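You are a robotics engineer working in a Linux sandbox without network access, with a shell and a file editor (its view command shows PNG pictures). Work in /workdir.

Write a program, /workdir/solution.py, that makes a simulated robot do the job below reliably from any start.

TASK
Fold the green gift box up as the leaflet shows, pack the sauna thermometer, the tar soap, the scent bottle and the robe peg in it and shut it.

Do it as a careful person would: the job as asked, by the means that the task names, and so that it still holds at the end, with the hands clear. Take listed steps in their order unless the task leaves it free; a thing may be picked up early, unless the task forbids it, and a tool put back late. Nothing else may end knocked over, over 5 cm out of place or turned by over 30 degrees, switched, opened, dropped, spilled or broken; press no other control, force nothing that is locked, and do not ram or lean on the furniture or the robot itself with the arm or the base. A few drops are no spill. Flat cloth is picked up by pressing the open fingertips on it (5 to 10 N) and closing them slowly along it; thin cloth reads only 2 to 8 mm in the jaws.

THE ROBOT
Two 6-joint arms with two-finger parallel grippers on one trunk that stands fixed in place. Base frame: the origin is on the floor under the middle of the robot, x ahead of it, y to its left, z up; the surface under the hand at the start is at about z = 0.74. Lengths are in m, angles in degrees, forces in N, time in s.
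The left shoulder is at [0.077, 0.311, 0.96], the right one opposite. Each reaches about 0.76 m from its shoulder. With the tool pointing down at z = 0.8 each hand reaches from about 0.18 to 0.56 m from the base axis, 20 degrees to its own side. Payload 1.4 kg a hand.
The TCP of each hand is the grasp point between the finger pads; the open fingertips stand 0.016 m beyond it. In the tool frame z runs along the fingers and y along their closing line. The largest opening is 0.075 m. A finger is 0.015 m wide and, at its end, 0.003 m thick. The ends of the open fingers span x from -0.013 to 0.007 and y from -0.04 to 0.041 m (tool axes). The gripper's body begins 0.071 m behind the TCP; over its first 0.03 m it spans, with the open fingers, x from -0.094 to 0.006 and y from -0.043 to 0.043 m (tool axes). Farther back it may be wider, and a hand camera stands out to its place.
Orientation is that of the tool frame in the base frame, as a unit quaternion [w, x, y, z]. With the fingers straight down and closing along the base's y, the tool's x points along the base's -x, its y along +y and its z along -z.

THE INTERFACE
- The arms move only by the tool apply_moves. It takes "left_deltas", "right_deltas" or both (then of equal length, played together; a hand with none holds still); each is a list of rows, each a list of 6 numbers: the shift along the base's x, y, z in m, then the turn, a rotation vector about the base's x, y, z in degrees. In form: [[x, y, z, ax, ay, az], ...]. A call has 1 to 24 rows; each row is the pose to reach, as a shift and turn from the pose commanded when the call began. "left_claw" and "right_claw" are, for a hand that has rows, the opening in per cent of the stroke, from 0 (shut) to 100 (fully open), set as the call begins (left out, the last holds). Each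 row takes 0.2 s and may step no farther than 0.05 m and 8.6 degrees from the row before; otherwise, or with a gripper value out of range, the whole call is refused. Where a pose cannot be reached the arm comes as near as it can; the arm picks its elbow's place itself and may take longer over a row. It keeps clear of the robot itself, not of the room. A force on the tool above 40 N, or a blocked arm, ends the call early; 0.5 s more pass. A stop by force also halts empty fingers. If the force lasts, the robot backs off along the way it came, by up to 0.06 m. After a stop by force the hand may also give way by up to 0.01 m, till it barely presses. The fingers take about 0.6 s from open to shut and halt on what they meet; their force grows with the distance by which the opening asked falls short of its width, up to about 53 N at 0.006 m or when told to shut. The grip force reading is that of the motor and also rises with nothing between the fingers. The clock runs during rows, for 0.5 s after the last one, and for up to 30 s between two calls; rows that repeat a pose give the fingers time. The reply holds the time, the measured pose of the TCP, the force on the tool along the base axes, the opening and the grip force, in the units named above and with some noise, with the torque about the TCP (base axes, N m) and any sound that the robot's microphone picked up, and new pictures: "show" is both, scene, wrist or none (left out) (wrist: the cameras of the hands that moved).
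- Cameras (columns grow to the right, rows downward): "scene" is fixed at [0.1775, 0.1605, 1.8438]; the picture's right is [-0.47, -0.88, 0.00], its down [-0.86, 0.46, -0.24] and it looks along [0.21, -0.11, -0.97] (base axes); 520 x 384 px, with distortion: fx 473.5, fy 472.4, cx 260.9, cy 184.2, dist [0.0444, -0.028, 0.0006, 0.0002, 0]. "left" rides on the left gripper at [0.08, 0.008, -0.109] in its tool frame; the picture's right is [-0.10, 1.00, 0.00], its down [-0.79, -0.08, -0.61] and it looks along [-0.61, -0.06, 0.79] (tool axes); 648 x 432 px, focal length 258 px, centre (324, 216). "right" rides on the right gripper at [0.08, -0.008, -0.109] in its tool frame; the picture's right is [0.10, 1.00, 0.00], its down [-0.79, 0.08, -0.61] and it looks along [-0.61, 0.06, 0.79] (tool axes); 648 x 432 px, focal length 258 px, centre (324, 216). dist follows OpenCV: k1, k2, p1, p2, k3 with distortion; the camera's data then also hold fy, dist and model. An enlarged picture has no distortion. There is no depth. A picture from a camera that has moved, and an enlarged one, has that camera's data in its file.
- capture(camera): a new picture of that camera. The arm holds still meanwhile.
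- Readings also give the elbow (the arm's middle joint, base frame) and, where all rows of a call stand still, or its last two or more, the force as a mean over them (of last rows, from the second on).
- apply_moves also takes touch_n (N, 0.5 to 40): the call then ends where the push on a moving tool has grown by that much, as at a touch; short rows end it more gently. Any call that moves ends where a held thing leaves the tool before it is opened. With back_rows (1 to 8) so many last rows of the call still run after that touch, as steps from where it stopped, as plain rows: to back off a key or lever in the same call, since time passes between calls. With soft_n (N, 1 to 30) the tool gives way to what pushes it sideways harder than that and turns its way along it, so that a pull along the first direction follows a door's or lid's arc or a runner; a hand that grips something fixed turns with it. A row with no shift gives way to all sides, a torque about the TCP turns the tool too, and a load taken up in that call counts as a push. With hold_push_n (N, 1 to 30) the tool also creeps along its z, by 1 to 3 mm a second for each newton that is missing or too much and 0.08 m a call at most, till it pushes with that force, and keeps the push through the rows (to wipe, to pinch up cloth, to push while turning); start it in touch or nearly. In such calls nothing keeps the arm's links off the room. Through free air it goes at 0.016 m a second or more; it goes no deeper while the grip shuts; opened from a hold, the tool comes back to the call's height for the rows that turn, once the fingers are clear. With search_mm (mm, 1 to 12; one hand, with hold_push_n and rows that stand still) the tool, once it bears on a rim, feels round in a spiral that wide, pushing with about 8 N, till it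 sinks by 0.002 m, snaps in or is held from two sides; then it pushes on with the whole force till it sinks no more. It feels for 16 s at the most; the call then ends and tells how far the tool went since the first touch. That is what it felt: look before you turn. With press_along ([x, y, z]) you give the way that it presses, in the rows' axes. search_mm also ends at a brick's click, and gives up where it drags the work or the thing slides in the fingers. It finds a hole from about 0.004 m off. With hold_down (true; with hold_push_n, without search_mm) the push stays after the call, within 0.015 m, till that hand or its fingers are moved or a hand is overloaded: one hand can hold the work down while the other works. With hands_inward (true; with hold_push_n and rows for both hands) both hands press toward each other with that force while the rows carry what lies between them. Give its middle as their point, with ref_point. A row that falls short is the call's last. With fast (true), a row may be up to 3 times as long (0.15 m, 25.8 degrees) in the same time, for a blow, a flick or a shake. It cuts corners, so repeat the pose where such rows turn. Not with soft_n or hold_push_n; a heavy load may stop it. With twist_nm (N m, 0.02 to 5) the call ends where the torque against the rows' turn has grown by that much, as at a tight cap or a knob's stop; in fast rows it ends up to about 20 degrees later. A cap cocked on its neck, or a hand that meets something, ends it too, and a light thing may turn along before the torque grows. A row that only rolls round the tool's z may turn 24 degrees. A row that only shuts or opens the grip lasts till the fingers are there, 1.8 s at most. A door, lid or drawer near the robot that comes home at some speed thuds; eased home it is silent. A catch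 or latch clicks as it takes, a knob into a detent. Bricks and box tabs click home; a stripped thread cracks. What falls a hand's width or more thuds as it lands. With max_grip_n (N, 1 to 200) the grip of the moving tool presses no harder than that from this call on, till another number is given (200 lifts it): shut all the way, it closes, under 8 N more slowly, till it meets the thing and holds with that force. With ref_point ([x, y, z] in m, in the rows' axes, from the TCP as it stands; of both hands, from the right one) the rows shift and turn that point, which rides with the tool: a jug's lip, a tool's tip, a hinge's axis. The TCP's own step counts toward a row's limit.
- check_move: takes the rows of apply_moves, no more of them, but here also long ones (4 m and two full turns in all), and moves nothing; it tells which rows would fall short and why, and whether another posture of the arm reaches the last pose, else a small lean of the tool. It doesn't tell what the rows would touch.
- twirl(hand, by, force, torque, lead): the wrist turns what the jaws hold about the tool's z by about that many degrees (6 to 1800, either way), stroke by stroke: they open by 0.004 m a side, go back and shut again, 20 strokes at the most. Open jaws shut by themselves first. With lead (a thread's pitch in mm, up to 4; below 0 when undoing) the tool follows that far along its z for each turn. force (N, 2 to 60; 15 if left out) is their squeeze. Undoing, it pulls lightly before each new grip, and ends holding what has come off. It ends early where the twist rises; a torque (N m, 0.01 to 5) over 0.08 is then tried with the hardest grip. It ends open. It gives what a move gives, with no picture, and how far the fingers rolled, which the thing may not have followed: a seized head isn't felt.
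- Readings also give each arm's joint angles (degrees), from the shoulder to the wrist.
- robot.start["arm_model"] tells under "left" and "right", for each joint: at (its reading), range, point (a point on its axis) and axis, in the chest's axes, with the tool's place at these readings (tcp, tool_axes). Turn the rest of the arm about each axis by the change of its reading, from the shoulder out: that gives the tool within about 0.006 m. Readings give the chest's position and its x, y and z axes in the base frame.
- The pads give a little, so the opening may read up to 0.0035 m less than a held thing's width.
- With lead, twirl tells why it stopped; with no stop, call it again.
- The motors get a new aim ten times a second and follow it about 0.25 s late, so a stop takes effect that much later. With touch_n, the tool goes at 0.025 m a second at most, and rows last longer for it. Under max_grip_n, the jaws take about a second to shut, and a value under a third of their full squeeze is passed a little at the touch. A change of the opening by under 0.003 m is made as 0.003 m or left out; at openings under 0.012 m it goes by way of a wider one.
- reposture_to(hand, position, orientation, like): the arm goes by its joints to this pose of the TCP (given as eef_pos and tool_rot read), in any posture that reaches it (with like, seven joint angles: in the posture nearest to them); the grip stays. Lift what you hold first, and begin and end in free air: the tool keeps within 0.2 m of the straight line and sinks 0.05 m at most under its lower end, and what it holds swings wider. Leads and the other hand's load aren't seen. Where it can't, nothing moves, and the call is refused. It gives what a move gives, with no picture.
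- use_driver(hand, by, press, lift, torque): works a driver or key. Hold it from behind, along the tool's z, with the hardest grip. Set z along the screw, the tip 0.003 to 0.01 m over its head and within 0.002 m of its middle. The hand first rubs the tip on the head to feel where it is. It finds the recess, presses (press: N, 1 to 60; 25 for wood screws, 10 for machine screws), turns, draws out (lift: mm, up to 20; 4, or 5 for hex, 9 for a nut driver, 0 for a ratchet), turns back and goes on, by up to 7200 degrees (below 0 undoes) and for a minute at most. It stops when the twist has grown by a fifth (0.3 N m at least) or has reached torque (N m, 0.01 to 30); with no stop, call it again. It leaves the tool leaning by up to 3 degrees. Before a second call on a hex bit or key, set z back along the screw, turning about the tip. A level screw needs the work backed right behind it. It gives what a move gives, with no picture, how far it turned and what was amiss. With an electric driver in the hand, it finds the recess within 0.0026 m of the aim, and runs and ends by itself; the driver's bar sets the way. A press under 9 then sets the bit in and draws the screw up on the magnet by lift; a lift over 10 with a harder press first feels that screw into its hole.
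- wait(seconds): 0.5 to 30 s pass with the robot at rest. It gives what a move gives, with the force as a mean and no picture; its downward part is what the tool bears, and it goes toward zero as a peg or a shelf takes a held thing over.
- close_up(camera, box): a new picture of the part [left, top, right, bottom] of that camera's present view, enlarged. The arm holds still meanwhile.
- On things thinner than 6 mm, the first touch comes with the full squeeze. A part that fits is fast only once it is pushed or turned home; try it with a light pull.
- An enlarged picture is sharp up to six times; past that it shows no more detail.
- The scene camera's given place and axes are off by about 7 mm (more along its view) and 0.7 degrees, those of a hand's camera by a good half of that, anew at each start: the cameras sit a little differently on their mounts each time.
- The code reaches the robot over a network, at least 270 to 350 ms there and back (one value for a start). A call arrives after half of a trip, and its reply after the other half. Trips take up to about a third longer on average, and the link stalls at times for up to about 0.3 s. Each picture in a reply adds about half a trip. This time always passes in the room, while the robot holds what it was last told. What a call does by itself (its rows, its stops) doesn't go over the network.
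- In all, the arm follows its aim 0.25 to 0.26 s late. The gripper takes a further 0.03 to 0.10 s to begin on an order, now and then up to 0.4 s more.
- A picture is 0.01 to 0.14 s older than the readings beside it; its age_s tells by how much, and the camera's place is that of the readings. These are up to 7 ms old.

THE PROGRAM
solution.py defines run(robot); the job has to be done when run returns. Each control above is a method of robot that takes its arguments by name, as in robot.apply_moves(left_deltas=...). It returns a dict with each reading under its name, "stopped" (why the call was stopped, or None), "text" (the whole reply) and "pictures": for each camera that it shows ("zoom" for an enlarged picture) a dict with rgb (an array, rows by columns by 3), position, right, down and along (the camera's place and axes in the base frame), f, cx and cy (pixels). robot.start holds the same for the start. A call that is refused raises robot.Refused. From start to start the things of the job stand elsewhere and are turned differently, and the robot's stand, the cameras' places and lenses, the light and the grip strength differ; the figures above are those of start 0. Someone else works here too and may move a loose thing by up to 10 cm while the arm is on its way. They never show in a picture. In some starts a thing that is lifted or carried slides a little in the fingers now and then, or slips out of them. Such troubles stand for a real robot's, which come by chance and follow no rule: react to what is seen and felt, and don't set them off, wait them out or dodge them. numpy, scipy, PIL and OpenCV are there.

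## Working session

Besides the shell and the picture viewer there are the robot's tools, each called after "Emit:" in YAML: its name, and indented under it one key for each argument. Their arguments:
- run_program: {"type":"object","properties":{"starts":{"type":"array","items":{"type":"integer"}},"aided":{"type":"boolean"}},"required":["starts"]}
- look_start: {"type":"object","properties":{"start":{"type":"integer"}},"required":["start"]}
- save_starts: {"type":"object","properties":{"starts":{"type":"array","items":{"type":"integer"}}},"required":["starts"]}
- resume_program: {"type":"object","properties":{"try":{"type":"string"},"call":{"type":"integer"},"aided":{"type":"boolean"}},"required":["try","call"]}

Start 0 reads:
t: 0.0
left_eef_pos: [0.3397, 0.5065, 0.9526]
left_tool_rot: [0.002, -0.002, 1.0, 0.005]
left_contact_force: [0.3, -1.0, 0.0]
left_ft_torque: [0.0, 0.0, -0.01]
left_grip_width: 0.0749
left_finger_force: 0.1
left_joint angles: [-32.4, 24.5, 0.0, 80.8, 74.2, 90.4, -32.2]
left_elbow: [0.1699, 0.3692, 1.2001]
right_eef_pos: [0.3511, -0.1793, 0.9524]
right_tool_rot: [0.003, -0.001, 1.0, 0.005]
right_contact_force: [0.4, -0.3, -0.3]
right_ft_torque: [0.01, -0.05, 0.02]
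right_grip_width: 0.0749
right_finger_force: 0.1
right_joint angles: [19.6, 18.3, 0.0, 89.5, 71.8, 89.6, 19.5]
right_elbow: [0.1569, -0.2659, 1.2111]
chest position: [0.0, 0.0002, 0.9599]
chest axes: [[1.0, -0.0004, 0.0], [0.0004, 1.0, 0.0], [0.0, 0.0, 1.0]]
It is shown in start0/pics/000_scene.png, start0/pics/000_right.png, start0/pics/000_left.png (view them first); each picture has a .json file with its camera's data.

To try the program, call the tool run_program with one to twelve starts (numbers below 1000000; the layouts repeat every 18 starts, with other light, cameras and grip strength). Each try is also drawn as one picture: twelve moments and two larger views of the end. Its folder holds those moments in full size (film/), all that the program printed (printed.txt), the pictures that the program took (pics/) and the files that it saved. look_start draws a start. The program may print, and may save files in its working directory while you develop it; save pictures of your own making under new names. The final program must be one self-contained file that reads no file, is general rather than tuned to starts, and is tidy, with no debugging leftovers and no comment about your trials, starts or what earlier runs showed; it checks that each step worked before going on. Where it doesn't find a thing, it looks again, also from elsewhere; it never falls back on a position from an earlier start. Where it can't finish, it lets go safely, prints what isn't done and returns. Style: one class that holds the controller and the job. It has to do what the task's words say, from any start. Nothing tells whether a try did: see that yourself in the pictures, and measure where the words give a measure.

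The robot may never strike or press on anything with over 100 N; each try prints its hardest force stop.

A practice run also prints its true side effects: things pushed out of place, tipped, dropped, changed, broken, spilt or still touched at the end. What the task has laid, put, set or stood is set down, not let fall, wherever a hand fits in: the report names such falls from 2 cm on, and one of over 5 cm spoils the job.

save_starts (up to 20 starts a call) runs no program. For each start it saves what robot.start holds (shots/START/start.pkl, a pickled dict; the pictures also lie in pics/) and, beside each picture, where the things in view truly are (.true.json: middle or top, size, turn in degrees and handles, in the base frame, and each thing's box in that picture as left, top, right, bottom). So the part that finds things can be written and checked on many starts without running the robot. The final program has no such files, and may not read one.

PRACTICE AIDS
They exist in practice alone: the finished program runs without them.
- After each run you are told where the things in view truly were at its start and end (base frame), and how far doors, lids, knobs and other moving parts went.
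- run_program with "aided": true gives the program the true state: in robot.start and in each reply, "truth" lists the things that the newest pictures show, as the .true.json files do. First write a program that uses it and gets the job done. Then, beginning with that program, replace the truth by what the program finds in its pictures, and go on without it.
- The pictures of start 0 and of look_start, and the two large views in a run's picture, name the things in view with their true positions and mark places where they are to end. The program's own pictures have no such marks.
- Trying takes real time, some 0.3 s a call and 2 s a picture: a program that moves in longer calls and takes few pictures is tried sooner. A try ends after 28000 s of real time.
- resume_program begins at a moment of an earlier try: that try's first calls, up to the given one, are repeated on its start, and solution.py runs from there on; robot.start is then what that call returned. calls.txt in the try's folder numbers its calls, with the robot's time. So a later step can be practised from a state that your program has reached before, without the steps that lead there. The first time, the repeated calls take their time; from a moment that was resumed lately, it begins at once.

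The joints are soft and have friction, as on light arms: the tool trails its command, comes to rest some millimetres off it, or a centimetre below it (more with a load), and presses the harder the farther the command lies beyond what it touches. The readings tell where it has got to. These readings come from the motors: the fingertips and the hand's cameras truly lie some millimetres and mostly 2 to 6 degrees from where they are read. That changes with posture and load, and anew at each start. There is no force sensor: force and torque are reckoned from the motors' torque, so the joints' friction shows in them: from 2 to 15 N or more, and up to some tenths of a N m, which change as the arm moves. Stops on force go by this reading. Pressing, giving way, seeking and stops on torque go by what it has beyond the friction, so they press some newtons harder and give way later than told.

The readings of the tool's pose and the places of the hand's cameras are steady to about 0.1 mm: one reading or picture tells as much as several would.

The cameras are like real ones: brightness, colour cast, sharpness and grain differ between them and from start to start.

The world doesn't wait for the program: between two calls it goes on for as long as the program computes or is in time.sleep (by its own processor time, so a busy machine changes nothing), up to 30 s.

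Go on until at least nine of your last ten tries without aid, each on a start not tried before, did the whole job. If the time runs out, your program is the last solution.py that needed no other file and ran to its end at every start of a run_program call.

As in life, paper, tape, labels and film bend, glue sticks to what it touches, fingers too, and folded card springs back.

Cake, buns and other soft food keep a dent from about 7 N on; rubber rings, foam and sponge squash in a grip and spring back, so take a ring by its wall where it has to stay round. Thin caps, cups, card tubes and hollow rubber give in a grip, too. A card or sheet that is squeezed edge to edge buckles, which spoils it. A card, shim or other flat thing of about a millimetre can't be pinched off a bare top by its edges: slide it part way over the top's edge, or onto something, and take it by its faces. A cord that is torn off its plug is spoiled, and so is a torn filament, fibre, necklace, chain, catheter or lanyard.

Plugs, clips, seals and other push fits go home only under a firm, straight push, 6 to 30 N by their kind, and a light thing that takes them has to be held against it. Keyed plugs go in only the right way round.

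```bash
cd /workdir; ls -laR . | head -50; cat start0/pics/*.json; nproc; free -g; python3 -c "import sys, numpy, scipy, cv2, PIL; print(sys.version, numpy.__version__, scipy.__version__, cv2.__version__)"
```

```text
.:
total 16
drwxr-xr-x  4 agent agent 4096 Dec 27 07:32 .
drwxr-xr-x 22 root  root  4096 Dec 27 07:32 ..
drwxr-xr-x  2 agent agent 4096 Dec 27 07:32 pics
drwxr-xr-x  3 agent agent 4096 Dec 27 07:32 start0

./pics:
total 8
drwxr-xr-x 2 agent agent 4096 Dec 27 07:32 .
drwxr-xr-x 4 agent agent 4096 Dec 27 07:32 ..

./start0:
total 12
drwxr-xr-x 3 agent agent 4096 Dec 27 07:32 .
drwxr-xr-x 4 agent agent 4096 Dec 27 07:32 ..
drwxr-xr-x 2 agent agent 4096 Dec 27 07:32 pics

./start0/pics:
total 1084
drwxr-xr-x 2 agent agent   4096 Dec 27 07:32 .
drwxr-xr-x 3 agent agent   4096 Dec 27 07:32 ..
-rw-r--r-- 1 agent agent    197 Jan  1  1970 000_left.json
-rw-r--r-- 1 agent agent 361021 Jan  1  1970 000_left.png
-rw-r--r-- 1 agent agent    198 Jan  1  1970 000_right.json
-rw-r--r-- 1 agent agent 381524 Jan  1  1970 000_right.png
-rw-r--r-- 1 agent agent    276 Jan  1  1970 000_scene.json
-rw-r--r-- 1 agent agent 339575 Jan  1  1970 000_scene.png
{"position": [0.2591, 0.5124, 1.062], "right": [0.096, 0.9953, 0.0113], "down": [0.7841, -0.0825, 0.6152], "along": [0.6132, -0.0503, -0.7884], "f": 257.6, "cx": 324.0, "cy": 216.0, "age_s": 0.014}{"position": [0.272, -0.1887, 1.0614], "right": [-0.0971, 0.9952, 0.0093], "down": [0.7834, 0.0707, 0.6175], "along": [0.6139, 0.0673, -0.7865], "f": 257.6, "cx": 324.0, "cy": 216.0, "age_s": 0.047}{"position": [0.1775, 0.1605, 1.8438], "right": [-0.4717, -0.8817, 0.0], "down": [-0.8557, 0.4578, -0.2414], "along": [0.2129, -0.1139, -0.9704], "f": 473.5, "cx": 260.9, "cy": 184.2, "fy": 472.4, "dist": [0.0444, -0.028, 0.0006, 0.0002,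 0], "model": "radial", "age_s": 0.039}2
               total        used        free      shared  buff/cache   available
Mem:               3           0           3           0           0           3
Swap:              0           0           0
3.13.15 (main, Aug  5 2026, 12:25:43) [GCC 15.3.0] 2.3.5 1.16.1 4.12.0
```

View /workdir/start0/pics/000_scene.png

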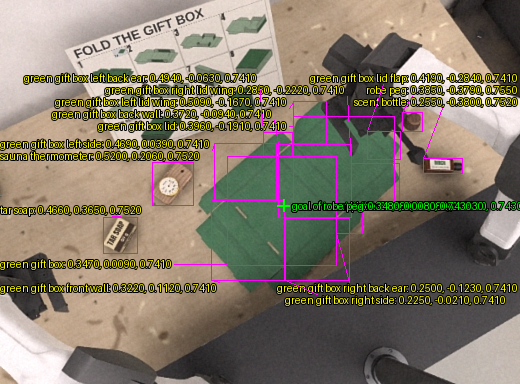

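View /workdir/start0/pics/000_right.png

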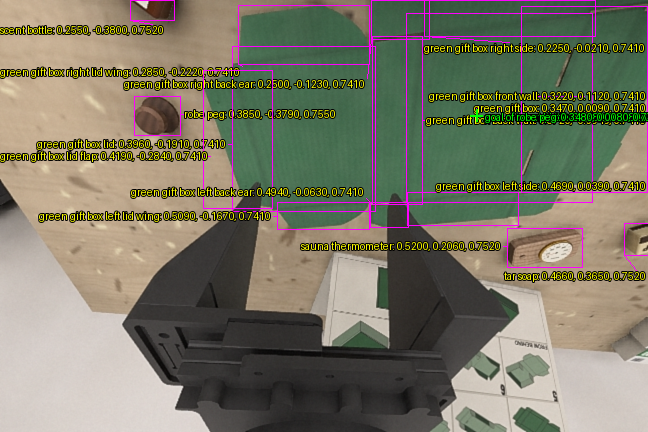

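View /workdir/start0/pics/000_left.png

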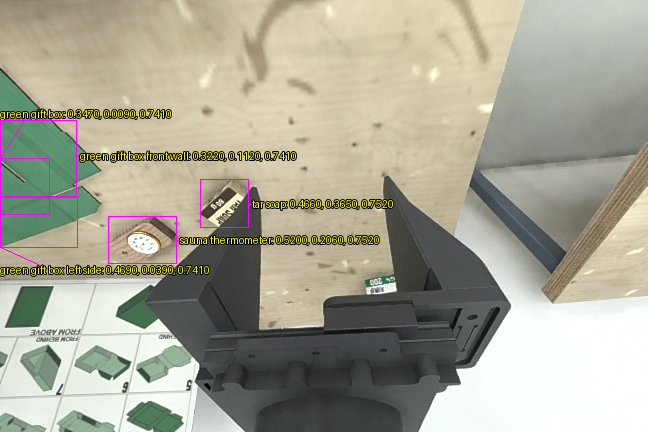

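Emit:
save_starts:
  starts: [0,1,2,3,4,5,6,7,8,9,10,11,12,13,14,15,16,17]

```text
shots/0: start.pkl, pics/000_scene.true.json, pics/000_right.true.json, pics/000_left.true.json
shots/1: start.pkl, pics/000_scene.true.json, pics/000_right.true.json, pics/000_left.true.json
shots/2: start.pkl, pics/000_scene.true.json, pics/000_right.true.json, pics/000_left.true.json
shots/3: start.pkl, pics/000_scene.true.json, pics/000_right.true.json, pics/000_left.true.json
shots/4: start.pkl, pics/000_scene.true.json, pics/000_right.true.json, pics/000_left.true.json
shots/5: start.pkl, pics/000_scene.true.json, pics/000_right.true.json, pics/000_left.true.json
shots/6: start.pkl, pics/000_scene.true.json, pics/000_right.true.json, pics/000_left.true.json
shots/7: start.pkl, pics/000_scene.true.json, pics/000_right.true.json, pics/000_left.true.json
shots/8: start.pkl, pics/000_scene.true.json, pics/000_right.true.json, pics/000_left.true.json
shots/9: start.pkl, pics/000_scene.true.json, pics/000_right.true.json, pics/000_left.true.json
shots/10: start.pkl, pics/000_scene.true.json, pics/000_right.true.json, pics/000_left.true.json
shots/11: start.pkl, pics/000_scene.true.json, pics/000_right.true.json, pics/000_left.true.json
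shots/12: start.pkl, pics/000_scene.true.json, pics/000_right.true.json, pics/000_left.true.json
shots/13: start.pkl, pics/000_scene.true.json, pics/000_right.true.json, pics/000_left.true.json
shots/14: start.pkl, pics/000_scene.true.json, pics/000_right.true.json, pics/000_left.true.json
shots/15: start.pkl, pics/000_scene.true.json, pics/000_right.true.json, pics/000_left.true.json
shots/16: start.pkl, pics/000_scene.true.json, pics/000_right.true.json, pics/000_left.true.json
shots/17: start.pkl, pics/000_scene.true.json, pics/000_right.true.json, pics/000_left.true.json
```

```bash
cd /workdir; ls shots/0 shots/0/pics; cat shots/0/pics/000_scene.true.json; python3 -c "
import pickle
d=pickle.load(open('shots/0/start.pkl','rb'))
for k,v in d.items():
    if k=='pictures':
        for c,p in v.items(): print(c,{a:(b if a!='rgb' else b.shape) for a,b in p.items()})
    else: print(k,repr(v))
"
```

```text
shots/0:
pics
start.pkl

shots/0/pics:
000_left.json
000_left.png
000_left.true.json
000_right.json
000_right.png
000_right.true.json
000_scene.json
000_scene.png
000_scene.true.json
{"time_s": 0.0, "things": [{"name": "green gift box", "centre": [0.347, 0.009, 0.741], "size": [0.203, 0.163, 0.003], "yaw": -166.0, "tilt": 0, "foot_top_z": [0.74, 0.743], "box": [227, 156, 336, 265]}, {"name": "sauna thermometer", "centre": [0.52, 0.206, 0.752], "size": [0.098, 0.052, 0.024], "yaw": 115.0, "tilt": 0, "foot_top_z": [0.74, 0.764], "box": [152, 162, 193, 205]}, {"name": "green gift box inside", "top": [0.348, 0.008, 0.743], "size": [0.176, 0.126], "yaw": -166.0}, {"name": "tar soap", "centre": [0.466, 0.365, 0.752], "size": [0.07, 0.045, 0.024], "yaw": -55.0, "tilt": 0, "foot_top_z": [0.74, 0.764], "box": [103, 217, 137, 253]}, {"name": "scent bottle", "centre": [0.255,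 -0.38, 0.752], "size": [0.087, 0.032, 0.024], "yaw": -120.0, "tilt": 0, "foot_top_z": [0.74, 0.764], "box": [423, 158, 462, 173]}, {"name": "robe peg", "centre": [0.385, -0.379, 0.755], "size": [0.042, 0.042, 0.031], "yaw": 104.0, "tilt": 0, "foot_top_z": [0.74, 0.771], "box": [402, 112, 422, 131]}, {"name": "green gift box lid", "centre": [0.396, -0.191, 0.741], "moves": "turns", "axis": [-0.97, -0.24, 0.0], "pivot": [0.378, -0.117, 0.741], "now": 0.0, "shut_open": [90.0, 0.0], "box": [293, 116, 394, 203]}, {"name": "green gift box right lid wing", "centre": [0.285, -0.222, 0.741], "handles": [[0.274, -0.236, 0.741]], "moves": "turns", "axis": [-0.24, 0.97, 0.0], "pivot": [0.302, -0.214, 0.741], "now": 0.0, "shut_open": [90.0, 0.0], "box": [351, 163, 399, 204]}, {"name": "green gift box back wall", "centre": [0.372, -0.094, 0.741], "moves": "turns", "axis": [-0.97, -0.24, 0.0], "pivot": [0.367, -0.07, 0.741], "now": -0.0, "shut_open": [90.0, 0.0], "box": [278, 144, 351, 217]}, {"name": "green gift box right back ear", "centre": [0.25, -0.123, 0.741], "handles": [[0.259, -0.142, 0.741]], "moves": "turns", "axis": [-0.97, -0.24, 0.0], "pivot": [0.243, -0.097, 0.741], "now": 0.0, "shut_open": [90.0, 0.0], "box": [336, 204, 362, 233]}, {"name": "green gift box lid flap", "centre": [0.419, -0.284, 0.741], "handles": [[0.422, -0.296, 0.741]], "moves": "turns", "axis": [-0.97, -0.24, 0.0], "pivot": [0.414, -0.265, 0.741], "now": 0.0, "shut_open": [90.0, 0.0], "box": [367, 131, 400, 159]}, {"name": "green gift box left lid wing", "centre": [0.509, -0.167, 0.741], "handles": [[0.525, -0.174, 0.741]], "moves": "turns", "axis": [0.24, -0.97, 0.0], "pivot": [0.491, -0.168, 0.741], "now": 0.0, "shut_open": [90.0, 0.0], "box": [293, 101, 326, 143]}, {"name": "green gift box left back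 ear", "centre": [0.494, -0.063, 0.741], "handles": [[0.49, -0.085, 0.741]], "moves": "turns", "axis": [-0.97, -0.24, 0.0], "pivot": [0.488, -0.037, 0.741], "now": 0.0, "shut_open": [90.0, 0.0], "box": [263, 132, 292, 156]}, {"name": "green gift box right side", "centre": [0.225, -0.021, 0.741], "moves": "turns", "axis": [-0.24, 0.97, 0.0], "pivot": [0.249, -0.015, 0.741], "now": 0.0, "shut_open": [90.0, 0.0], "box": [285, 218, 349, 280]}, {"name": "green gift box left side", "centre": [0.469, 0.039, 0.741], "moves": "turns", "axis": [0.24, -0.97, 0.0], "pivot": [0.446, 0.033, 0.741], "now": 0.0, "shut_open": [90.0, 0.0], "box": [214, 143, 276, 199]}, {"name": "green gift box front wall", "centre": [0.322, 0.112, 0.741], "moves": "turns", "axis": [0.97, 0.24, 0.0], "pivot": [0.328, 0.088, 0.741], "now": -0.0, "shut_open": [90.0, 0.0], "box": [211, 200, 284, 280]}]}stopped None
text 't: 0.0\nleft_eef_pos: [0.3397, 0.5065, 0.9526]\nleft_tool_rot: [0.002, -0.002, 1.0, 0.005]\nleft_contact_force: [0.3, -1.0, 0.0]\nleft_ft_torque: [0.0, 0.0, -0.01]\nleft_grip_width: 0.0749\nleft_finger_force: 0.1\nleft_joint angles: [-32.4, 24.5, 0.0, 80.8, 74.2, 90.4, -32.2]\nleft_elbow: [0.1699, 0.3692, 1.2001]\nright_eef_pos: [0.3511, -0.1793, 0.9524]\nright_tool_rot: [0.003, -0.001, 1.0, 0.005]\nright_contact_force: [0.4, -0.3, -0.3]\nright_ft_torque: [0.01, -0.05, 0.02]\nright_grip_width: 0.0749\nright_finger_force: 0.1\nright_joint angles: [19.6, 18.3, 0.0, 89.5, 71.8, 89.6, 19.5]\nright_elbow: [0.1569, -0.2659, 1.2111]\nchest position: [0.0, 0.0002, 0.9599]\nchest axes: [[1.0, -0.0004, 0.0], [0.0004, 1.0, 0.0], [0.0, 0.0, 1.0]]'
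t 0.0
left_eef_pos [0.3397, 0.5065, 0.9526]
left_tool_rot [0.002, -0.002, 1.0, 0.005]
left_contact_force [0.3, -1.0, 0.0]
left_ft_torque [0.0, 0.0, -0.01]
left_grip_width 0.0749
left_finger_force 0.1
left_joint angles [-32.4, 24.5, 0.0, 80.8, 74.2, 90.4, -32.2]
left_elbow [0.1699, 0.3692, 1.2001]
right_eef_pos [0.3511, -0.1793, 0.9524]
right_tool_rot [0.003, -0.001, 1.0, 0.005]
right_contact_force [0.4, -0.3, -0.3]
right_ft_torque [0.01, -0.05, 0.02]
right_grip_width 0.0749
right_finger_force 0.1
right_joint angles [19.6, 18.3, 0.0, 89.5, 71.8, 89.6, 19.5]
right_elbow [0.1569, -0.2659, 1.2111]
chest position [0.0, 0.0002, 0.9599]
chest axes [[1.0, -0.0004, 0.0], [0.0004, 1.0, 0.0], [0.0, 0.0, 1.0]]
scene {'position': array([0.1775, 0.1605, 1.8438]), 'right': array([-0.4717, -0.8817,  0.    ]), 'down': array([-0.8557,  0.4578, -0.2414]), 'along': array([ 0.2129, -0.1139, -0.9704]), 'f': 473.5, 'cx': 260.9, 'cy': 184.2, 'fy': 472.4, 'dist': array([ 0.0444, -0.028 ,  0.0006,  0.0002,  0.    ]), 'model': 'radial', 'age_s': 0.039, 'rgb': (384, 520, 3)}
right {'position': array([ 0.272 , -0.1887,  1.0614]), 'right': array([-0.0971,  0.9952,  0.0093]), 'down': array([0.7834, 0.0707, 0.6175]), 'along': array([ 0.6139,  0.0673, -0.7865]), 'f': 257.6, 'cx': 324.0, 'cy': 216.0, 'age_s': 0.047, 'rgb': (432, 648, 3)}
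left {'position': array([0.2591, 0.5124, 1.062 ]), 'right': array([0.096 , 0.9953, 0.0113]), 'down': array([ 0.7841, -0.0825,  0.6152]), 'along': array([ 0.6132, -0.0503, -0.7884]), 'f': 257.6, 'cx': 324.0, 'cy': 216.0, 'age_s': 0.014, 'rgb': (432, 648, 3)}
arm_model {'left': {'at': [-32.41, 24.53, 0.0, 80.79, 74.16, 90.39, -32.18], 'range': [[-148.0, 173.0], [-88.0, 118.0], [0.0, 0.0], [2.0, 175.0], [-88.0, 88.0], [2.0, 178.0], [-118.0, 118.0]], 'point': [[0.06, 0.3, -0.0409], [0.0769, 0.3107, 0.0], [0.0769, 0.3107, 0.0], [0.1694, 0.3694, 0.2402], [0.3823, 0.5046, 0.2333], [0.4162, 0.5261, 0.1597], [0.383, 0.5053, 0.124]], 'axis': [[0.0, 0.0, -1.0], [-0.536, 0.8442, 0.0], [0.0, 0.0, 0.0], [-0.536, 0.8442, 0.0], [-0.536, 0.8442, 0.0], [0.8442, 0.536, 0.0091], [-0.0041, -0.0106, 0.9999]], 'slides': [False, False, False, False, False, False, False], 'tcp': [0.3395, 0.5066, -0.0071], 'tool_axes': [[-1.0, -0.004, -0.0041], [-0.0041, 0.9999, 0.0106], [0.0041, 0.0106, -0.9999]]}, 'right': {'at': [19.63, 18.28, 0.0, 89.5, 71.76, 89.56, 19.51], 'range': [[-148.0, 173.0], [-88.0, 118.0], [0.0, 0.0], [2.0, 175.0], [-88.0, 88.0], [2.0, 178.0], [-118.0, 118.0]], 'point': [[0.06, -0.3, -0.0409], [0.0788, -0.2933, 0.0], [0.0788, -0.2933, 0.0], [0.1568, -0.2654, 0.2507], [0.3938, -0.1809, 0.233], [0.4316, -0.1675, 0.1593], [0.3946, -0.1804, 0.1237]], 'axis': [[0.0, 0.0, 1.0], [-0.3359, 0.9419, 0.0], [0.0, 0.0, 0.0], [-0.3359, 0.9419, 0.0], [-0.3359, 0.9419, 0.0], [-0.9419, -0.3359, -0.008], [0.005, 0.01, -0.9999]], 'slides': [False, False, False, False, False, False, False], 'tcp': [0.3512, -0.1792, -0.0075], 'tool_axes': [[-1.0, -0.002, -0.005], [-0.0021, 0.9999, 0.01], [0.005, 0.01, -0.9999]]}}
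```

```bash
cd /workdir; mkdir -p tools view; cat > tools/montage.py <<'EOF'
import sys
from PIL import Image, ImageDraw
def montage(files, out, cols=3, scale=1.0, labels=None):
    ims=[Image.open(f).convert('RGB') if isinstance(f,str) else f for f in files]
    ims=[i.resize((int(i.width*scale),int(i.height*scale)),Image.LANCZOS) for i in ims]
    w=max(i.width for i in ims);h=max(i.height for i in ims)
    rows=(len(ims)+cols-1)//cols
    M=Image.new('RGB',(w*cols,h*rows))
    for k,i in enumerate(ims):
        M.paste(i,((k%cols)*w,(k//cols)*h))
        lab = labels[k] if labels else (files[k][-34:] if isinstance(files[k],str) else str(k))
        ImageDraw.Draw(M).text(((k%cols)*w+3,(k//cols)*h+3),lab,fill=(255,0,0))
    M.save(out)
if __name__=='__main__':
    montage(sys.argv[4:],sys.argv[1],int(sys.argv[2]),float(sys.argv[3]))
EOF
python3 tools/montage.py view/a.png 3 1.0 $(for i in 0 1 2 3 4 5 6 7 8; do echo shots/$i/pics/000_scene.png; done)
python3 tools/montage.py view/b.png 3 1.0 $(for i in 9 10 11 12 13 14 15 16 17; do echo shots/$i/pics/000_scene.png; done)
python3 - <<'EOF'
import json
for s in range(18):
    T=json.load(open(f'/workdir/shots/{s}/pics/000_scene.true.json'))['things']
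    print(s)
    for t in T:
        if 'size' in t: print('   ',t['name'],t.get('centre',t.get('top')),t['size'],t['yaw'])
EOF
```

```text
0
    green gift box [0.347, 0.009, 0.741] [0.203, 0.163, 0.003] -166.0
    sauna thermometer [0.52, 0.206, 0.752] [0.098, 0.052, 0.024] 115.0
    green gift box inside [0.348, 0.008, 0.743] [0.176, 0.126] -166.0
    tar soap [0.466, 0.365, 0.752] [0.07, 0.045, 0.024] -55.0
    scent bottle [0.255, -0.38, 0.752] [0.087, 0.032, 0.024] -120.0
    robe peg [0.385, -0.379, 0.755] [0.042, 0.042, 0.031] 104.0
1
    green gift box [0.334, -0.017, 0.741] [0.203, 0.163, 0.003] -4.0
    sauna thermometer [0.341, 0.368, 0.752] [0.098, 0.052, 0.024] 136.0
    green gift box inside [0.334, -0.016, 0.743] [0.176, 0.126] -4.0
    tar soap [0.502, 0.288, 0.752] [0.07, 0.045, 0.024] 4.0
    scent bottle [0.358, -0.509, 0.752] [0.087, 0.032, 0.024] -128.0
    robe peg [0.424, -0.341, 0.755] [0.042, 0.042, 0.031] -98.0
2
    green gift box [0.35, 0.085, 0.741] [0.203, 0.163, 0.003] 165.0
    sauna thermometer [0.409, 0.457, 0.752] [0.098, 0.052, 0.024] -136.0
    green gift box inside [0.349, 0.083, 0.743] [0.176, 0.126] 165.0
    tar soap [0.53, 0.381, 0.752] [0.07, 0.045, 0.024] 133.0
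    scent bottle [0.516, -0.092, 0.752] [0.087, 0.032, 0.024] -89.0
    robe peg [0.389, -0.323, 0.755] [0.042, 0.042, 0.031] -73.0
3
    green gift box [0.283, 0.065, 0.741] [0.203, 0.163, 0.003] 171.0
    sauna thermometer [0.444, 0.355, 0.752] [0.098, 0.052, 0.024] -81.0
    green gift box inside [0.283, 0.063, 0.743] [0.176, 0.126] 171.0
    tar soap [0.264, 0.345, 0.752] [0.07, 0.045, 0.024] 167.0
    scent bottle [0.508, -0.36, 0.752] [0.087, 0.032, 0.024] 28.0
    robe peg [0.347, -0.393, 0.755] [0.042, 0.042, 0.031] -178.0
4
    green gift box [0.392, -0.123, 0.741] [0.203, 0.163, 0.003] 171.0
    sauna thermometer [0.467, 0.199, 0.752] [0.098, 0.052, 0.024] -40.0
    green gift box inside [0.392, -0.125, 0.743] [0.176, 0.126] 171.0
    tar soap [0.35, 0.219, 0.752] [0.07, 0.045, 0.024] 15.0
    scent bottle [0.566, -0.317, 0.752] [0.087, 0.032, 0.024] 102.0
    robe peg [0.469, -0.534, 0.755] [0.042, 0.042, 0.031] 0.0
5
    green gift box [0.439, 0.141, 0.741] [0.203, 0.163, 0.003] 165.0
    sauna thermometer [0.452, 0.487, 0.752] [0.098, 0.052, 0.024] 131.0
    green gift box inside [0.438, 0.139, 0.743] [0.176, 0.126] 165.0
    tar soap [0.348, 0.497, 0.752] [0.07, 0.045, 0.024] -70.0
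    scent bottle [0.321, -0.305, 0.752] [0.087, 0.032, 0.024] -9.0
    robe peg [0.514, -0.332, 0.755] [0.042, 0.042, 0.031] -39.0
6
    green gift box [0.339, 0.028, 0.741] [0.203, 0.163, 0.003] -161.0
    sauna thermometer [0.472, 0.338, 0.752] [0.098, 0.052, 0.024] 115.0
    green gift box inside [0.339, 0.026, 0.743] [0.176, 0.126] -161.0
    tar soap [0.53, 0.205, 0.752] [0.07, 0.045, 0.024] -64.0
    scent bottle [0.543, -0.381, 0.752] [0.087, 0.032, 0.024] 51.0
    robe peg [0.35, -0.356, 0.755] [0.042, 0.042, 0.031] -102.0
7
    green gift box [0.347, 0.041, 0.741] [0.203, 0.163, 0.003] -173.0
    sauna thermometer [0.426, 0.404, 0.752] [0.098, 0.052, 0.024] -173.0
    green gift box inside [0.347, 0.04, 0.743] [0.176, 0.126] -173.0
    tar soap [0.325, 0.31, 0.752] [0.07, 0.045, 0.024] -125.0
    scent bottle [0.332, -0.353, 0.752] [0.087, 0.032, 0.024] 179.0
    robe peg [0.576, -0.272, 0.755] [0.042, 0.042, 0.031] 136.0
8
    green gift box [0.41, 0.033, 0.741] [0.203, 0.163, 0.003] -175.0
    sauna thermometer [0.527, 0.305, 0.752] [0.098, 0.052, 0.024] -162.0
    green gift box inside [0.41, 0.031, 0.743] [0.176, 0.126] -175.0
    tar soap [0.351, 0.326, 0.752] [0.07, 0.045, 0.024] 142.0
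    scent bottle [0.442, -0.377, 0.752] [0.087, 0.032, 0.024] 161.0
    robe peg [0.246, -0.259, 0.755] [0.042, 0.042, 0.031] -102.0
9
    green gift box [0.319, -0.081, 0.741] [0.203, 0.163, 0.003] -179.0
    sauna thermometer [0.419, 0.393, 0.752] [0.098, 0.052, 0.024] -154.0
    green gift box inside [0.319, -0.083, 0.743] [0.176, 0.126] -179.0
    tar soap [0.307, 0.306, 0.752] [0.07, 0.045, 0.024] -5.0
    scent bottle [0.532, -0.308, 0.752] [0.087, 0.032, 0.024] -69.0
    robe peg [0.352, -0.49, 0.755] [0.042, 0.042, 0.031] -126.0
10
    green gift box [0.371, -0.048, 0.741] [0.203, 0.163, 0.003] -178.0
    sauna thermometer [0.454, 0.31, 0.752] [0.098, 0.052, 0.024] 174.0
    green gift box inside [0.371, -0.05, 0.743] [0.176, 0.126] -178.0
    tar soap [0.556, 0.216, 0.752] [0.07, 0.045, 0.024] -146.0
    scent bottle [0.398, -0.431, 0.752] [0.087, 0.032, 0.024] -150.0
    robe peg [0.629, -0.374, 0.755] [0.042, 0.042, 0.031] -124.0
11
    green gift box [0.365, -0.073, 0.741] [0.203, 0.163, 0.003] 163.0
    sauna thermometer [0.505, 0.329, 0.752] [0.098, 0.052, 0.024] 37.0
    green gift box inside [0.364, -0.075, 0.743] [0.176, 0.126] 163.0
    tar soap [0.295, 0.256, 0.752] [0.07, 0.045, 0.024] -58.0
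    scent bottle [0.448, -0.431, 0.752] [0.087, 0.032, 0.024] -119.0
    robe peg [0.493, -0.339, 0.755] [0.042, 0.042, 0.031] 128.0
12
    green gift box [0.404, 0.191, 0.741] [0.203, 0.163, 0.003] -172.0
    sauna thermometer [0.599, 0.398, 0.752] [0.098, 0.052, 0.024] 109.0
    green gift box inside [0.404, 0.189, 0.743] [0.176, 0.126] -172.0
    tar soap [0.409, 0.433, 0.752] [0.07, 0.045, 0.024] -102.0
    scent bottle [0.44, -0.223, 0.752] [0.087, 0.032, 0.024] 104.0
    robe peg [0.558, -0.327, 0.755] [0.042, 0.042, 0.031] 171.0
13
    green gift box [0.316, -0.011, 0.741] [0.203, 0.163, 0.003] 172.0
    sauna thermometer [0.388, 0.331, 0.752] [0.098, 0.052, 0.024] 103.0
    green gift box inside [0.316, -0.013, 0.743] [0.176, 0.126] 172.0
    tar soap [0.252, 0.268, 0.752] [0.07, 0.045, 0.024] -169.0
    scent bottle [0.36, -0.403, 0.752] [0.087, 0.032, 0.024] -164.0
    robe peg [0.615, -0.389, 0.755] [0.042, 0.042, 0.031] 8.0
14
    green gift box [0.365, -0.029, 0.741] [0.203, 0.163, 0.003] -174.0
    sauna thermometer [0.694, 0.162, 0.752] [0.098, 0.052, 0.024] 120.0
    green gift box inside [0.365, -0.031, 0.743] [0.176, 0.126] -174.0
    tar soap [0.257, 0.306, 0.752] [0.07, 0.045, 0.024] -16.0
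    scent bottle [0.486, -0.429, 0.752] [0.087, 0.032, 0.024] 154.0
    robe peg [0.285, -0.439, 0.755] [0.042, 0.042, 0.031] 101.0
15
    green gift box [0.414, 0.114, 0.741] [0.203, 0.163, 0.003] 165.0
    sauna thermometer [0.652, 0.414, 0.752] [0.098, 0.052, 0.024] 158.0
    green gift box inside [0.413, 0.112, 0.743] [0.176, 0.126] 165.0
    tar soap [0.616, 0.229, 0.752] [0.07, 0.045, 0.024] 102.0
    scent bottle [0.525, -0.254, 0.752] [0.087, 0.032, 0.024] 172.0
    robe peg [0.484, -0.328, 0.755] [0.042, 0.042, 0.031] 115.0
16
    green gift box [0.424, -0.039, 0.741] [0.203, 0.163, 0.003] 161.0
    sauna thermometer [0.564, 0.272, 0.752] [0.098, 0.052, 0.024] 8.0
    green gift box inside [0.424, -0.041, 0.743] [0.176, 0.126] 161.0
    tar soap [0.442, 0.314, 0.752] [0.07, 0.045, 0.024] -45.0
    scent bottle [0.527, -0.314, 0.752] [0.087, 0.032, 0.024] -89.0
    robe peg [0.3, -0.457, 0.755] [0.042, 0.042, 0.031] -117.0
17
    green gift box [0.257, 0.26, 0.741] [0.203, 0.163, 0.003] -121.0
    sauna thermometer [0.057, 0.525, 0.752] [0.098, 0.052, 0.024] 85.0
    green gift box inside [0.258, 0.259, 0.743] [0.176, 0.126] -121.0
    tar soap [0.196, 0.553, 0.752] [0.07, 0.045, 0.024] -101.0
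    scent bottle [0.358, -0.057, 0.752] [0.087, 0.032, 0.024] 43.0
    robe peg [0.501, -0.034, 0.755] [0.042, 0.042, 0.031] 138.0
```

View /workdir/view/a.png

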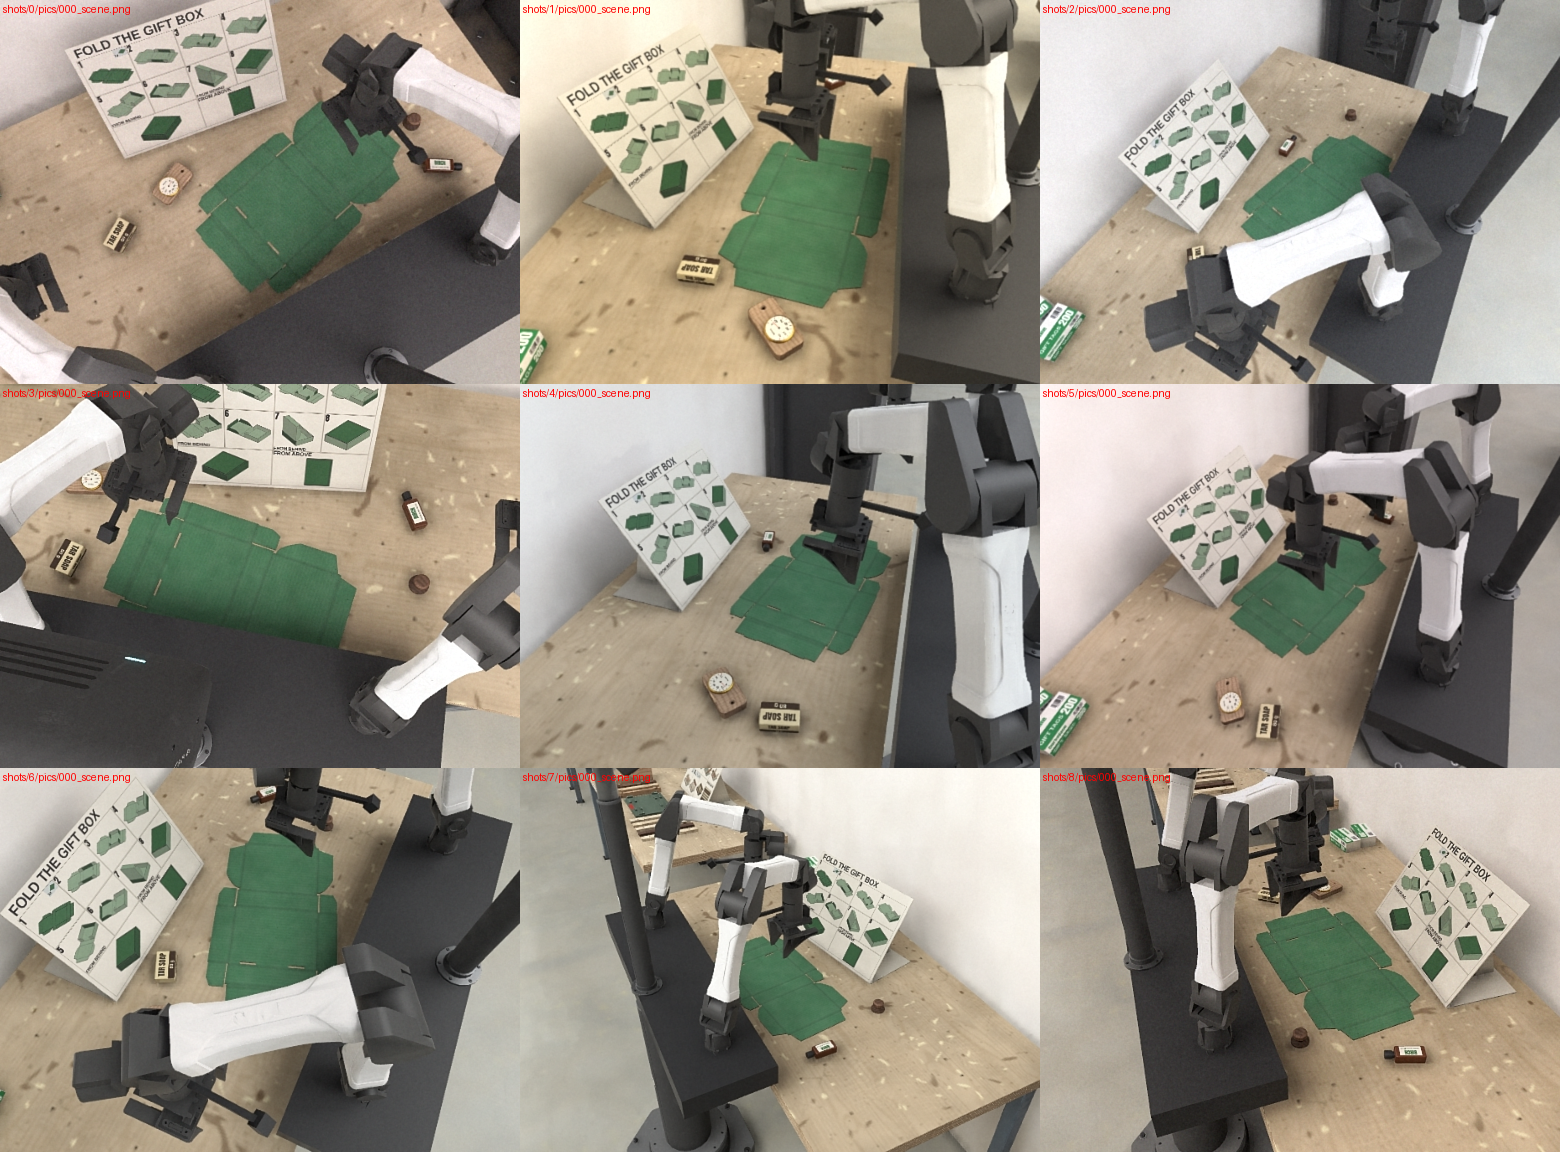

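View /workdir/view/b.png

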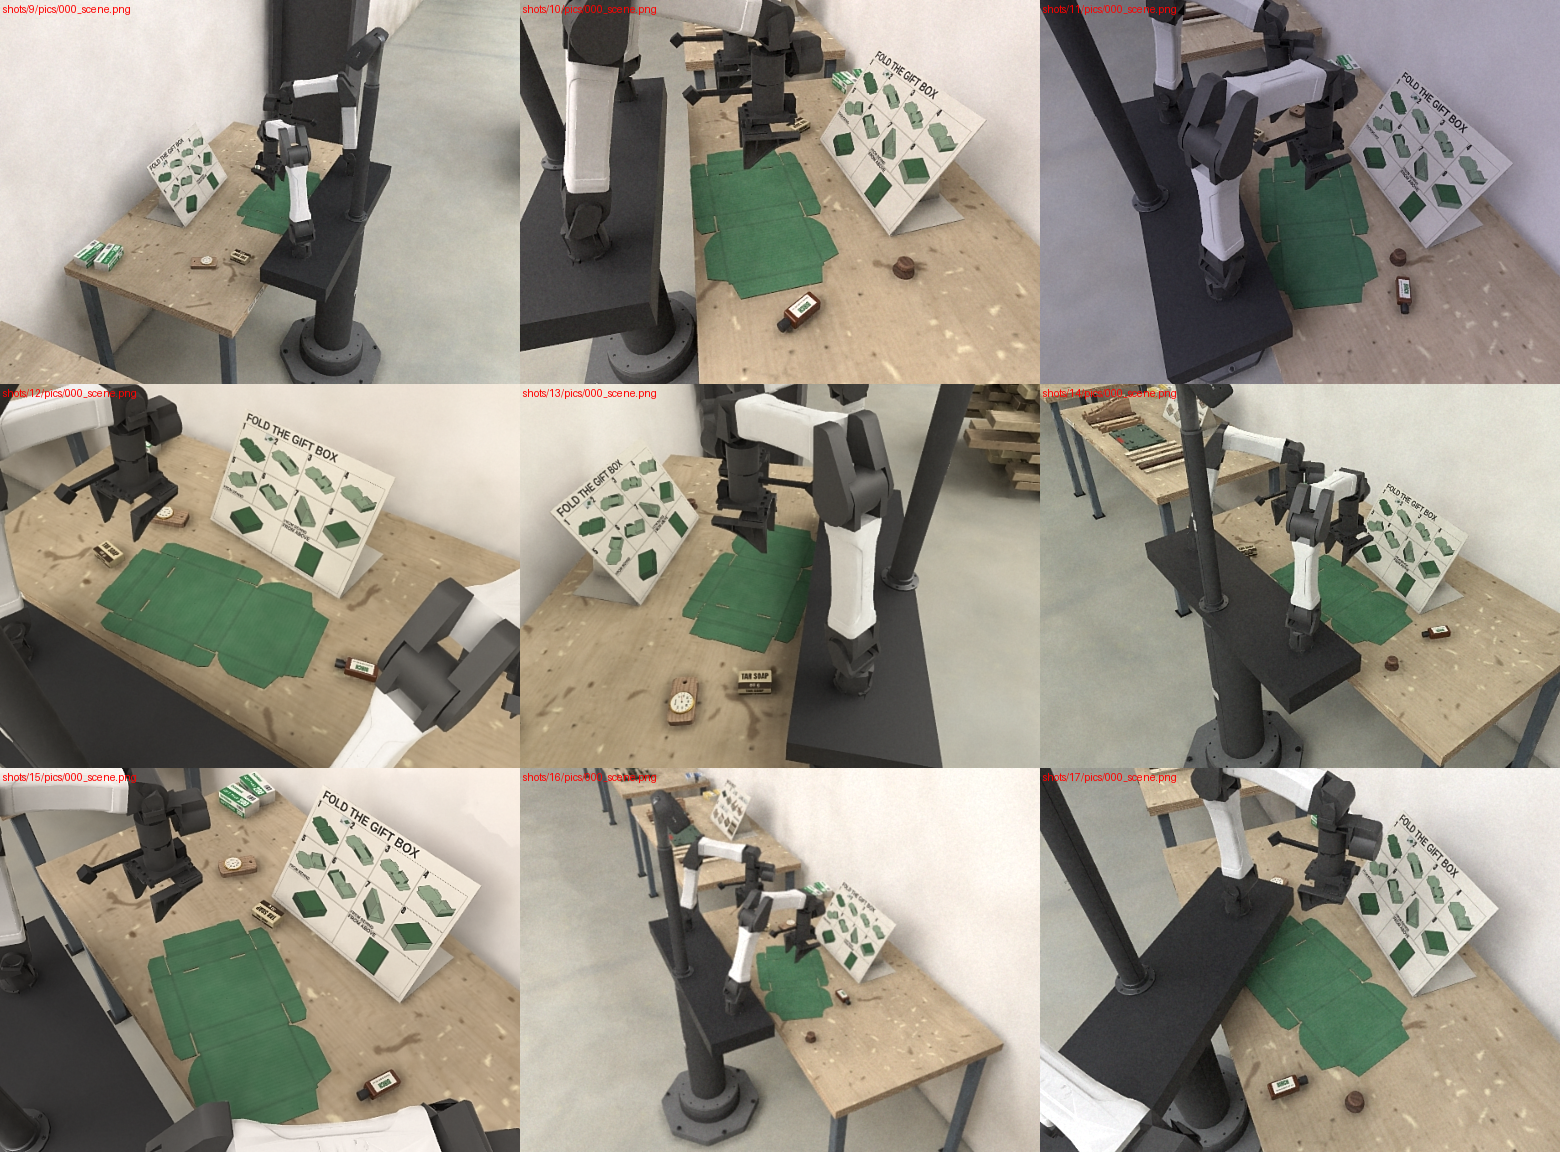

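```bash
cd /workdir; cat > solution.py <<'EOF'
import numpy as np
def run(robot):
    print(robot.start['truth'] if 'truth' in robot.start else None)
    for box in ([60,0,290,170],[70,35,160,100],[130,20,220,90],[190,0,280,70],[90,70,190,150],[170,40,280,120],[185,180,330,300],[230,100,410,235]):
        r=robot.close_up(camera='scene',box=box)
        print(r['pictures']['zoom']['rgb'].shape, r['t'])
    print(r.keys())
    print([m for m in dir(robot) if not m.startswith('_')])
EOF
```

```text
(no output)
```

Emit:
run_program:
  starts: [0]
  aided: true

```text
start 0: the program crashed; ended at 1 s after 1 calls; force stops 0; side effects: none; picture: runs/002_start0/film.png
truly, at the start (base frame, m): green gift box middle [0.347, 0.009, 0.741], turned -166.0 degrees; sauna thermometer middle [0.52, 0.206, 0.752], turned 115.0 degrees; green gift box inside top [0.348, 0.008, 0.743], turned -166.0 degrees; tar soap middle [0.466, 0.365, 0.752], turned -55.0 degrees; scent bottle middle [0.255, -0.38, 0.752], turned -120.0 degrees; robe peg middle [0.385, -0.379, 0.755], turned 104.0 degrees; green gift box lid middle [0.396, -0.191, 0.741], turned to 0.0 degrees (shut 90.0, open 0.0); green gift box right lid wing middle [0.285, -0.222, 0.741], turned to 0.0 degrees (shut 90.0, open 0.0); green gift box back wall middle [0.372, -0.094, 0.741], turned to -0.0 degrees (shut 90.0, open 0.0); green gift box right back ear middle [0.25, -0.123, 0.741], turned to 0.0 degrees (shut 90.0, open 0.0); green gift box lid flap middle [0.419, -0.284, 0.741], turned to 0.0 degrees (shut 90.0, open 0.0); green gift box left lid wing middle [0.509, -0.167, 0.741], turned to 0.0 degrees (shut 90.0, open 0.0); green gift box left back ear middle [0.494, -0.063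, 0.741], turned to 0.0 degrees (shut 90.0, open 0.0); green gift box right side middle [0.225, -0.021, 0.741], turned to 0.0 degrees (shut 90.0, open 0.0); green gift box left side middle [0.469, 0.039, 0.741], turned to 0.0 degrees (shut 90.0, open 0.0); green gift box front wall middle [0.322, 0.112, 0.741], turned to -0.0 degrees (shut 90.0, open 0.0)
truly, at the end (base frame, m): green gift box middle [0.347, 0.009, 0.741], turned -166.0 degrees; sauna thermometer middle [0.52, 0.206, 0.752], turned 115.0 degrees; green gift box inside top [0.348, 0.008, 0.743], turned -166.0 degrees; tar soap middle [0.466, 0.365, 0.752], turned -55.0 degrees; scent bottle middle [0.255, -0.38, 0.752], turned -120.0 degrees; robe peg middle [0.385, -0.379, 0.755], turned 104.0 degrees; green gift box lid middle [0.396, -0.191, 0.741], turned to 0.0 degrees (shut 90.0, open 0.0); green gift box right lid wing middle [0.285, -0.222, 0.741], turned to 0.0 degrees (shut 90.0, open 0.0); green gift box back wall middle [0.372, -0.094, 0.741], turned to -0.0 degrees (shut 90.0, open 0.0); green gift box right back ear middle [0.25, -0.123, 0.741], turned to 0.0 degrees (shut 90.0, open 0.0); green gift box lid flap middle [0.419, -0.284, 0.741], turned to 0.0 degrees (shut 90.0, open 0.0); green gift box left lid wing middle [0.509, -0.167, 0.741], turned to 0.0 degrees (shut 90.0, open 0.0); green gift box left back ear middle [0.494, -0.063, 0.741], turned to 0.0 degrees (shut 90.0, open 0.0); green gift box right side middle [0.225, -0.021, 0.741], turned to 0.0 degrees (shut 90.0, open 0.0); green gift box left side middle [0.469, 0.039, 0.741], turned to 0.0 degrees (shut 90.0, open 0.0); green gift box front wall middle [0.322, 0.112, 0.741], turned to -0.0 degrees (shut 90.0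, open 0.0)
truly, parts that move: green gift box lid turns from 90 (shut) to 0 (open) degrees: 0 at the start, 0 to 0 on the way, 0 at the end; green gift box right lid wing turns from 90 (shut) to 0 (open) degrees: 0 at the start, 0 to 0 on the way, 0 at the end; green gift box back wall turns from 90 (shut) to 0 (open) degrees: -0 at the start, -0 to -0 on the way, -0 at the end; green gift box right back ear turns from 90 (shut) to 0 (open) degrees: 0 at the start, 0 to 0 on the way, 0 at the end; green gift box lid flap turns from 90 (shut) to 0 (open) degrees: 0 at the start, 0 to 0 on the way, 0 at the end; green gift box left lid wing turns from 90 (shut) to 0 (open) degrees: 0 at the start, 0 to 0 on the way, 0 at the end; green gift box left back ear turns from 90 (shut) to 0 (open) degrees: 0 at the start, 0 to 0 on the way, 0 at the end; green gift box right side turns from 90 (shut) to 0 (open) degrees: 0 at the start, 0 to 0 on the way, 0 at the end
}, {'name': 'green gift box lid', 'centre': [0.396, -0.191, 0.741], 'moves': 'turns', 'axis': [-0.97, -0.24, 0.0], 'pivot': [0.378, -0.117, 0.741], 'now': 0.0, 'shut_open': [90.0, 0.0]}, {'name': 'green gift box right lid wing', 'centre': [0.285, -0.222, 0.741], 'handles': [[0.274, -0.236, 0.741]], 'moves': 'turns', 'axis': [-0.24, 0.97, 0.0], 'pivot': [0.302, -0.214, 0.741], 'now': 0.0, 'shut_open': [90.0, 0.0]}, {'name': 'green gift box back wall', 'centre': [0.372, -0.094, 0.741], 'moves': 'turns', 'axis': [-0.97, -0.24, 0.0], 'pivot': [0.367, -0.07, 0.741], 'now': -0.0, 'shut_open': [90.0, 0.0]}, {'name': 'green gift box right back ear', 'centre': [0.25, -0.123, 0.741], 'handles': [[0.259, -0.142, 0.741]], 'moves': 'turns', 'axis': [-0.97, -0.24, 0.0], 'pivot': [0.243, -0.097, 0.741], 'now': 0.0, 'shut_open':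 [90.0, 0.0]}, {'name': 'green gift box lid flap', 'centre': [0.419, -0.284, 0.741], 'handles': [[0.422, -0.296, 0.741]], 'moves': 'turns', 'axis': [-0.97, -0.24, 0.0], 'pivot': [0.414, -0.265, 0.741], 'now': 0.0, 'shut_open': [90.0, 0.0]}, {'name': 'green gift box left lid wing', 'centre': [0.509, -0.167, 0.741], 'handles': [[0.525, -0.174, 0.741]], 'moves': 'turns', 'axis': [0.24, -0.97, 0.0], 'pivot': [0.491, -0.168, 0.741], 'now': 0.0, 'shut_open': [90.0, 0.0]}, {'name': 'green gift box left back ear', 'centre': [0.494, -0.063, 0.741], 'handles': [[0.49, -0.085, 0.741]], 'moves': 'turns', 'axis': [-0.97, -0.24, 0.0], 'pivot': [0.488, -0.037, 0.741], 'now': 0.0, 'shut_open': [90.0, 0.0]}, {'name': 'green gift box right side', 'centre': [0.225, -0.021, 0.741], 'moves': 'turns', 'axis': [-0.24, 0.97, 0.0], 'pivot': [0.249, -0.015, 0.741], 'now': 0.0, 'shut_open': [90.0, 0.0]}, {'name': 'green gift box left side', 'centre': [0.469, 0.039, 0.741], 'moves': 'turns', 'axis': [0.24, -0.97, 0.0], 'pivot': [0.446, 0.033, 0.741], 'now': 0.0, 'shut_open': [90.0, 0.0]}, {'name': 'green gift box front wall', 'centre': [0.322, 0.112, 0.741], 'moves': 'turns', 'axis': [0.97, 0.24, 0.0], 'pivot': [0.328, 0.088, 0.741], 'now': -0.0, 'shut_open': [90.0, 0.0]}]
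Traceback (most recent call last):
  File "solution.py", line 6, in run
    print(r['pictures']['zoom']['rgb'].shape, r['t'])
                                              ~^^^^^
KeyError: 't'
```

```bash
cd /workdir; cat > solution.py <<'EOF'
import numpy as np
def run(robot):
    for box in ([60,0,290,170],[70,35,160,100],[130,20,220,90],[190,0,280,70],[90,70,190,150],[170,40,280,120],[185,180,330,300],[230,100,410,235]):
        r=robot.close_up(camera='scene',box=box)
        print(r['pictures']['zoom']['rgb'].shape, r['text'])
    print(r.keys())
EOF
```

```text
(no output)
```

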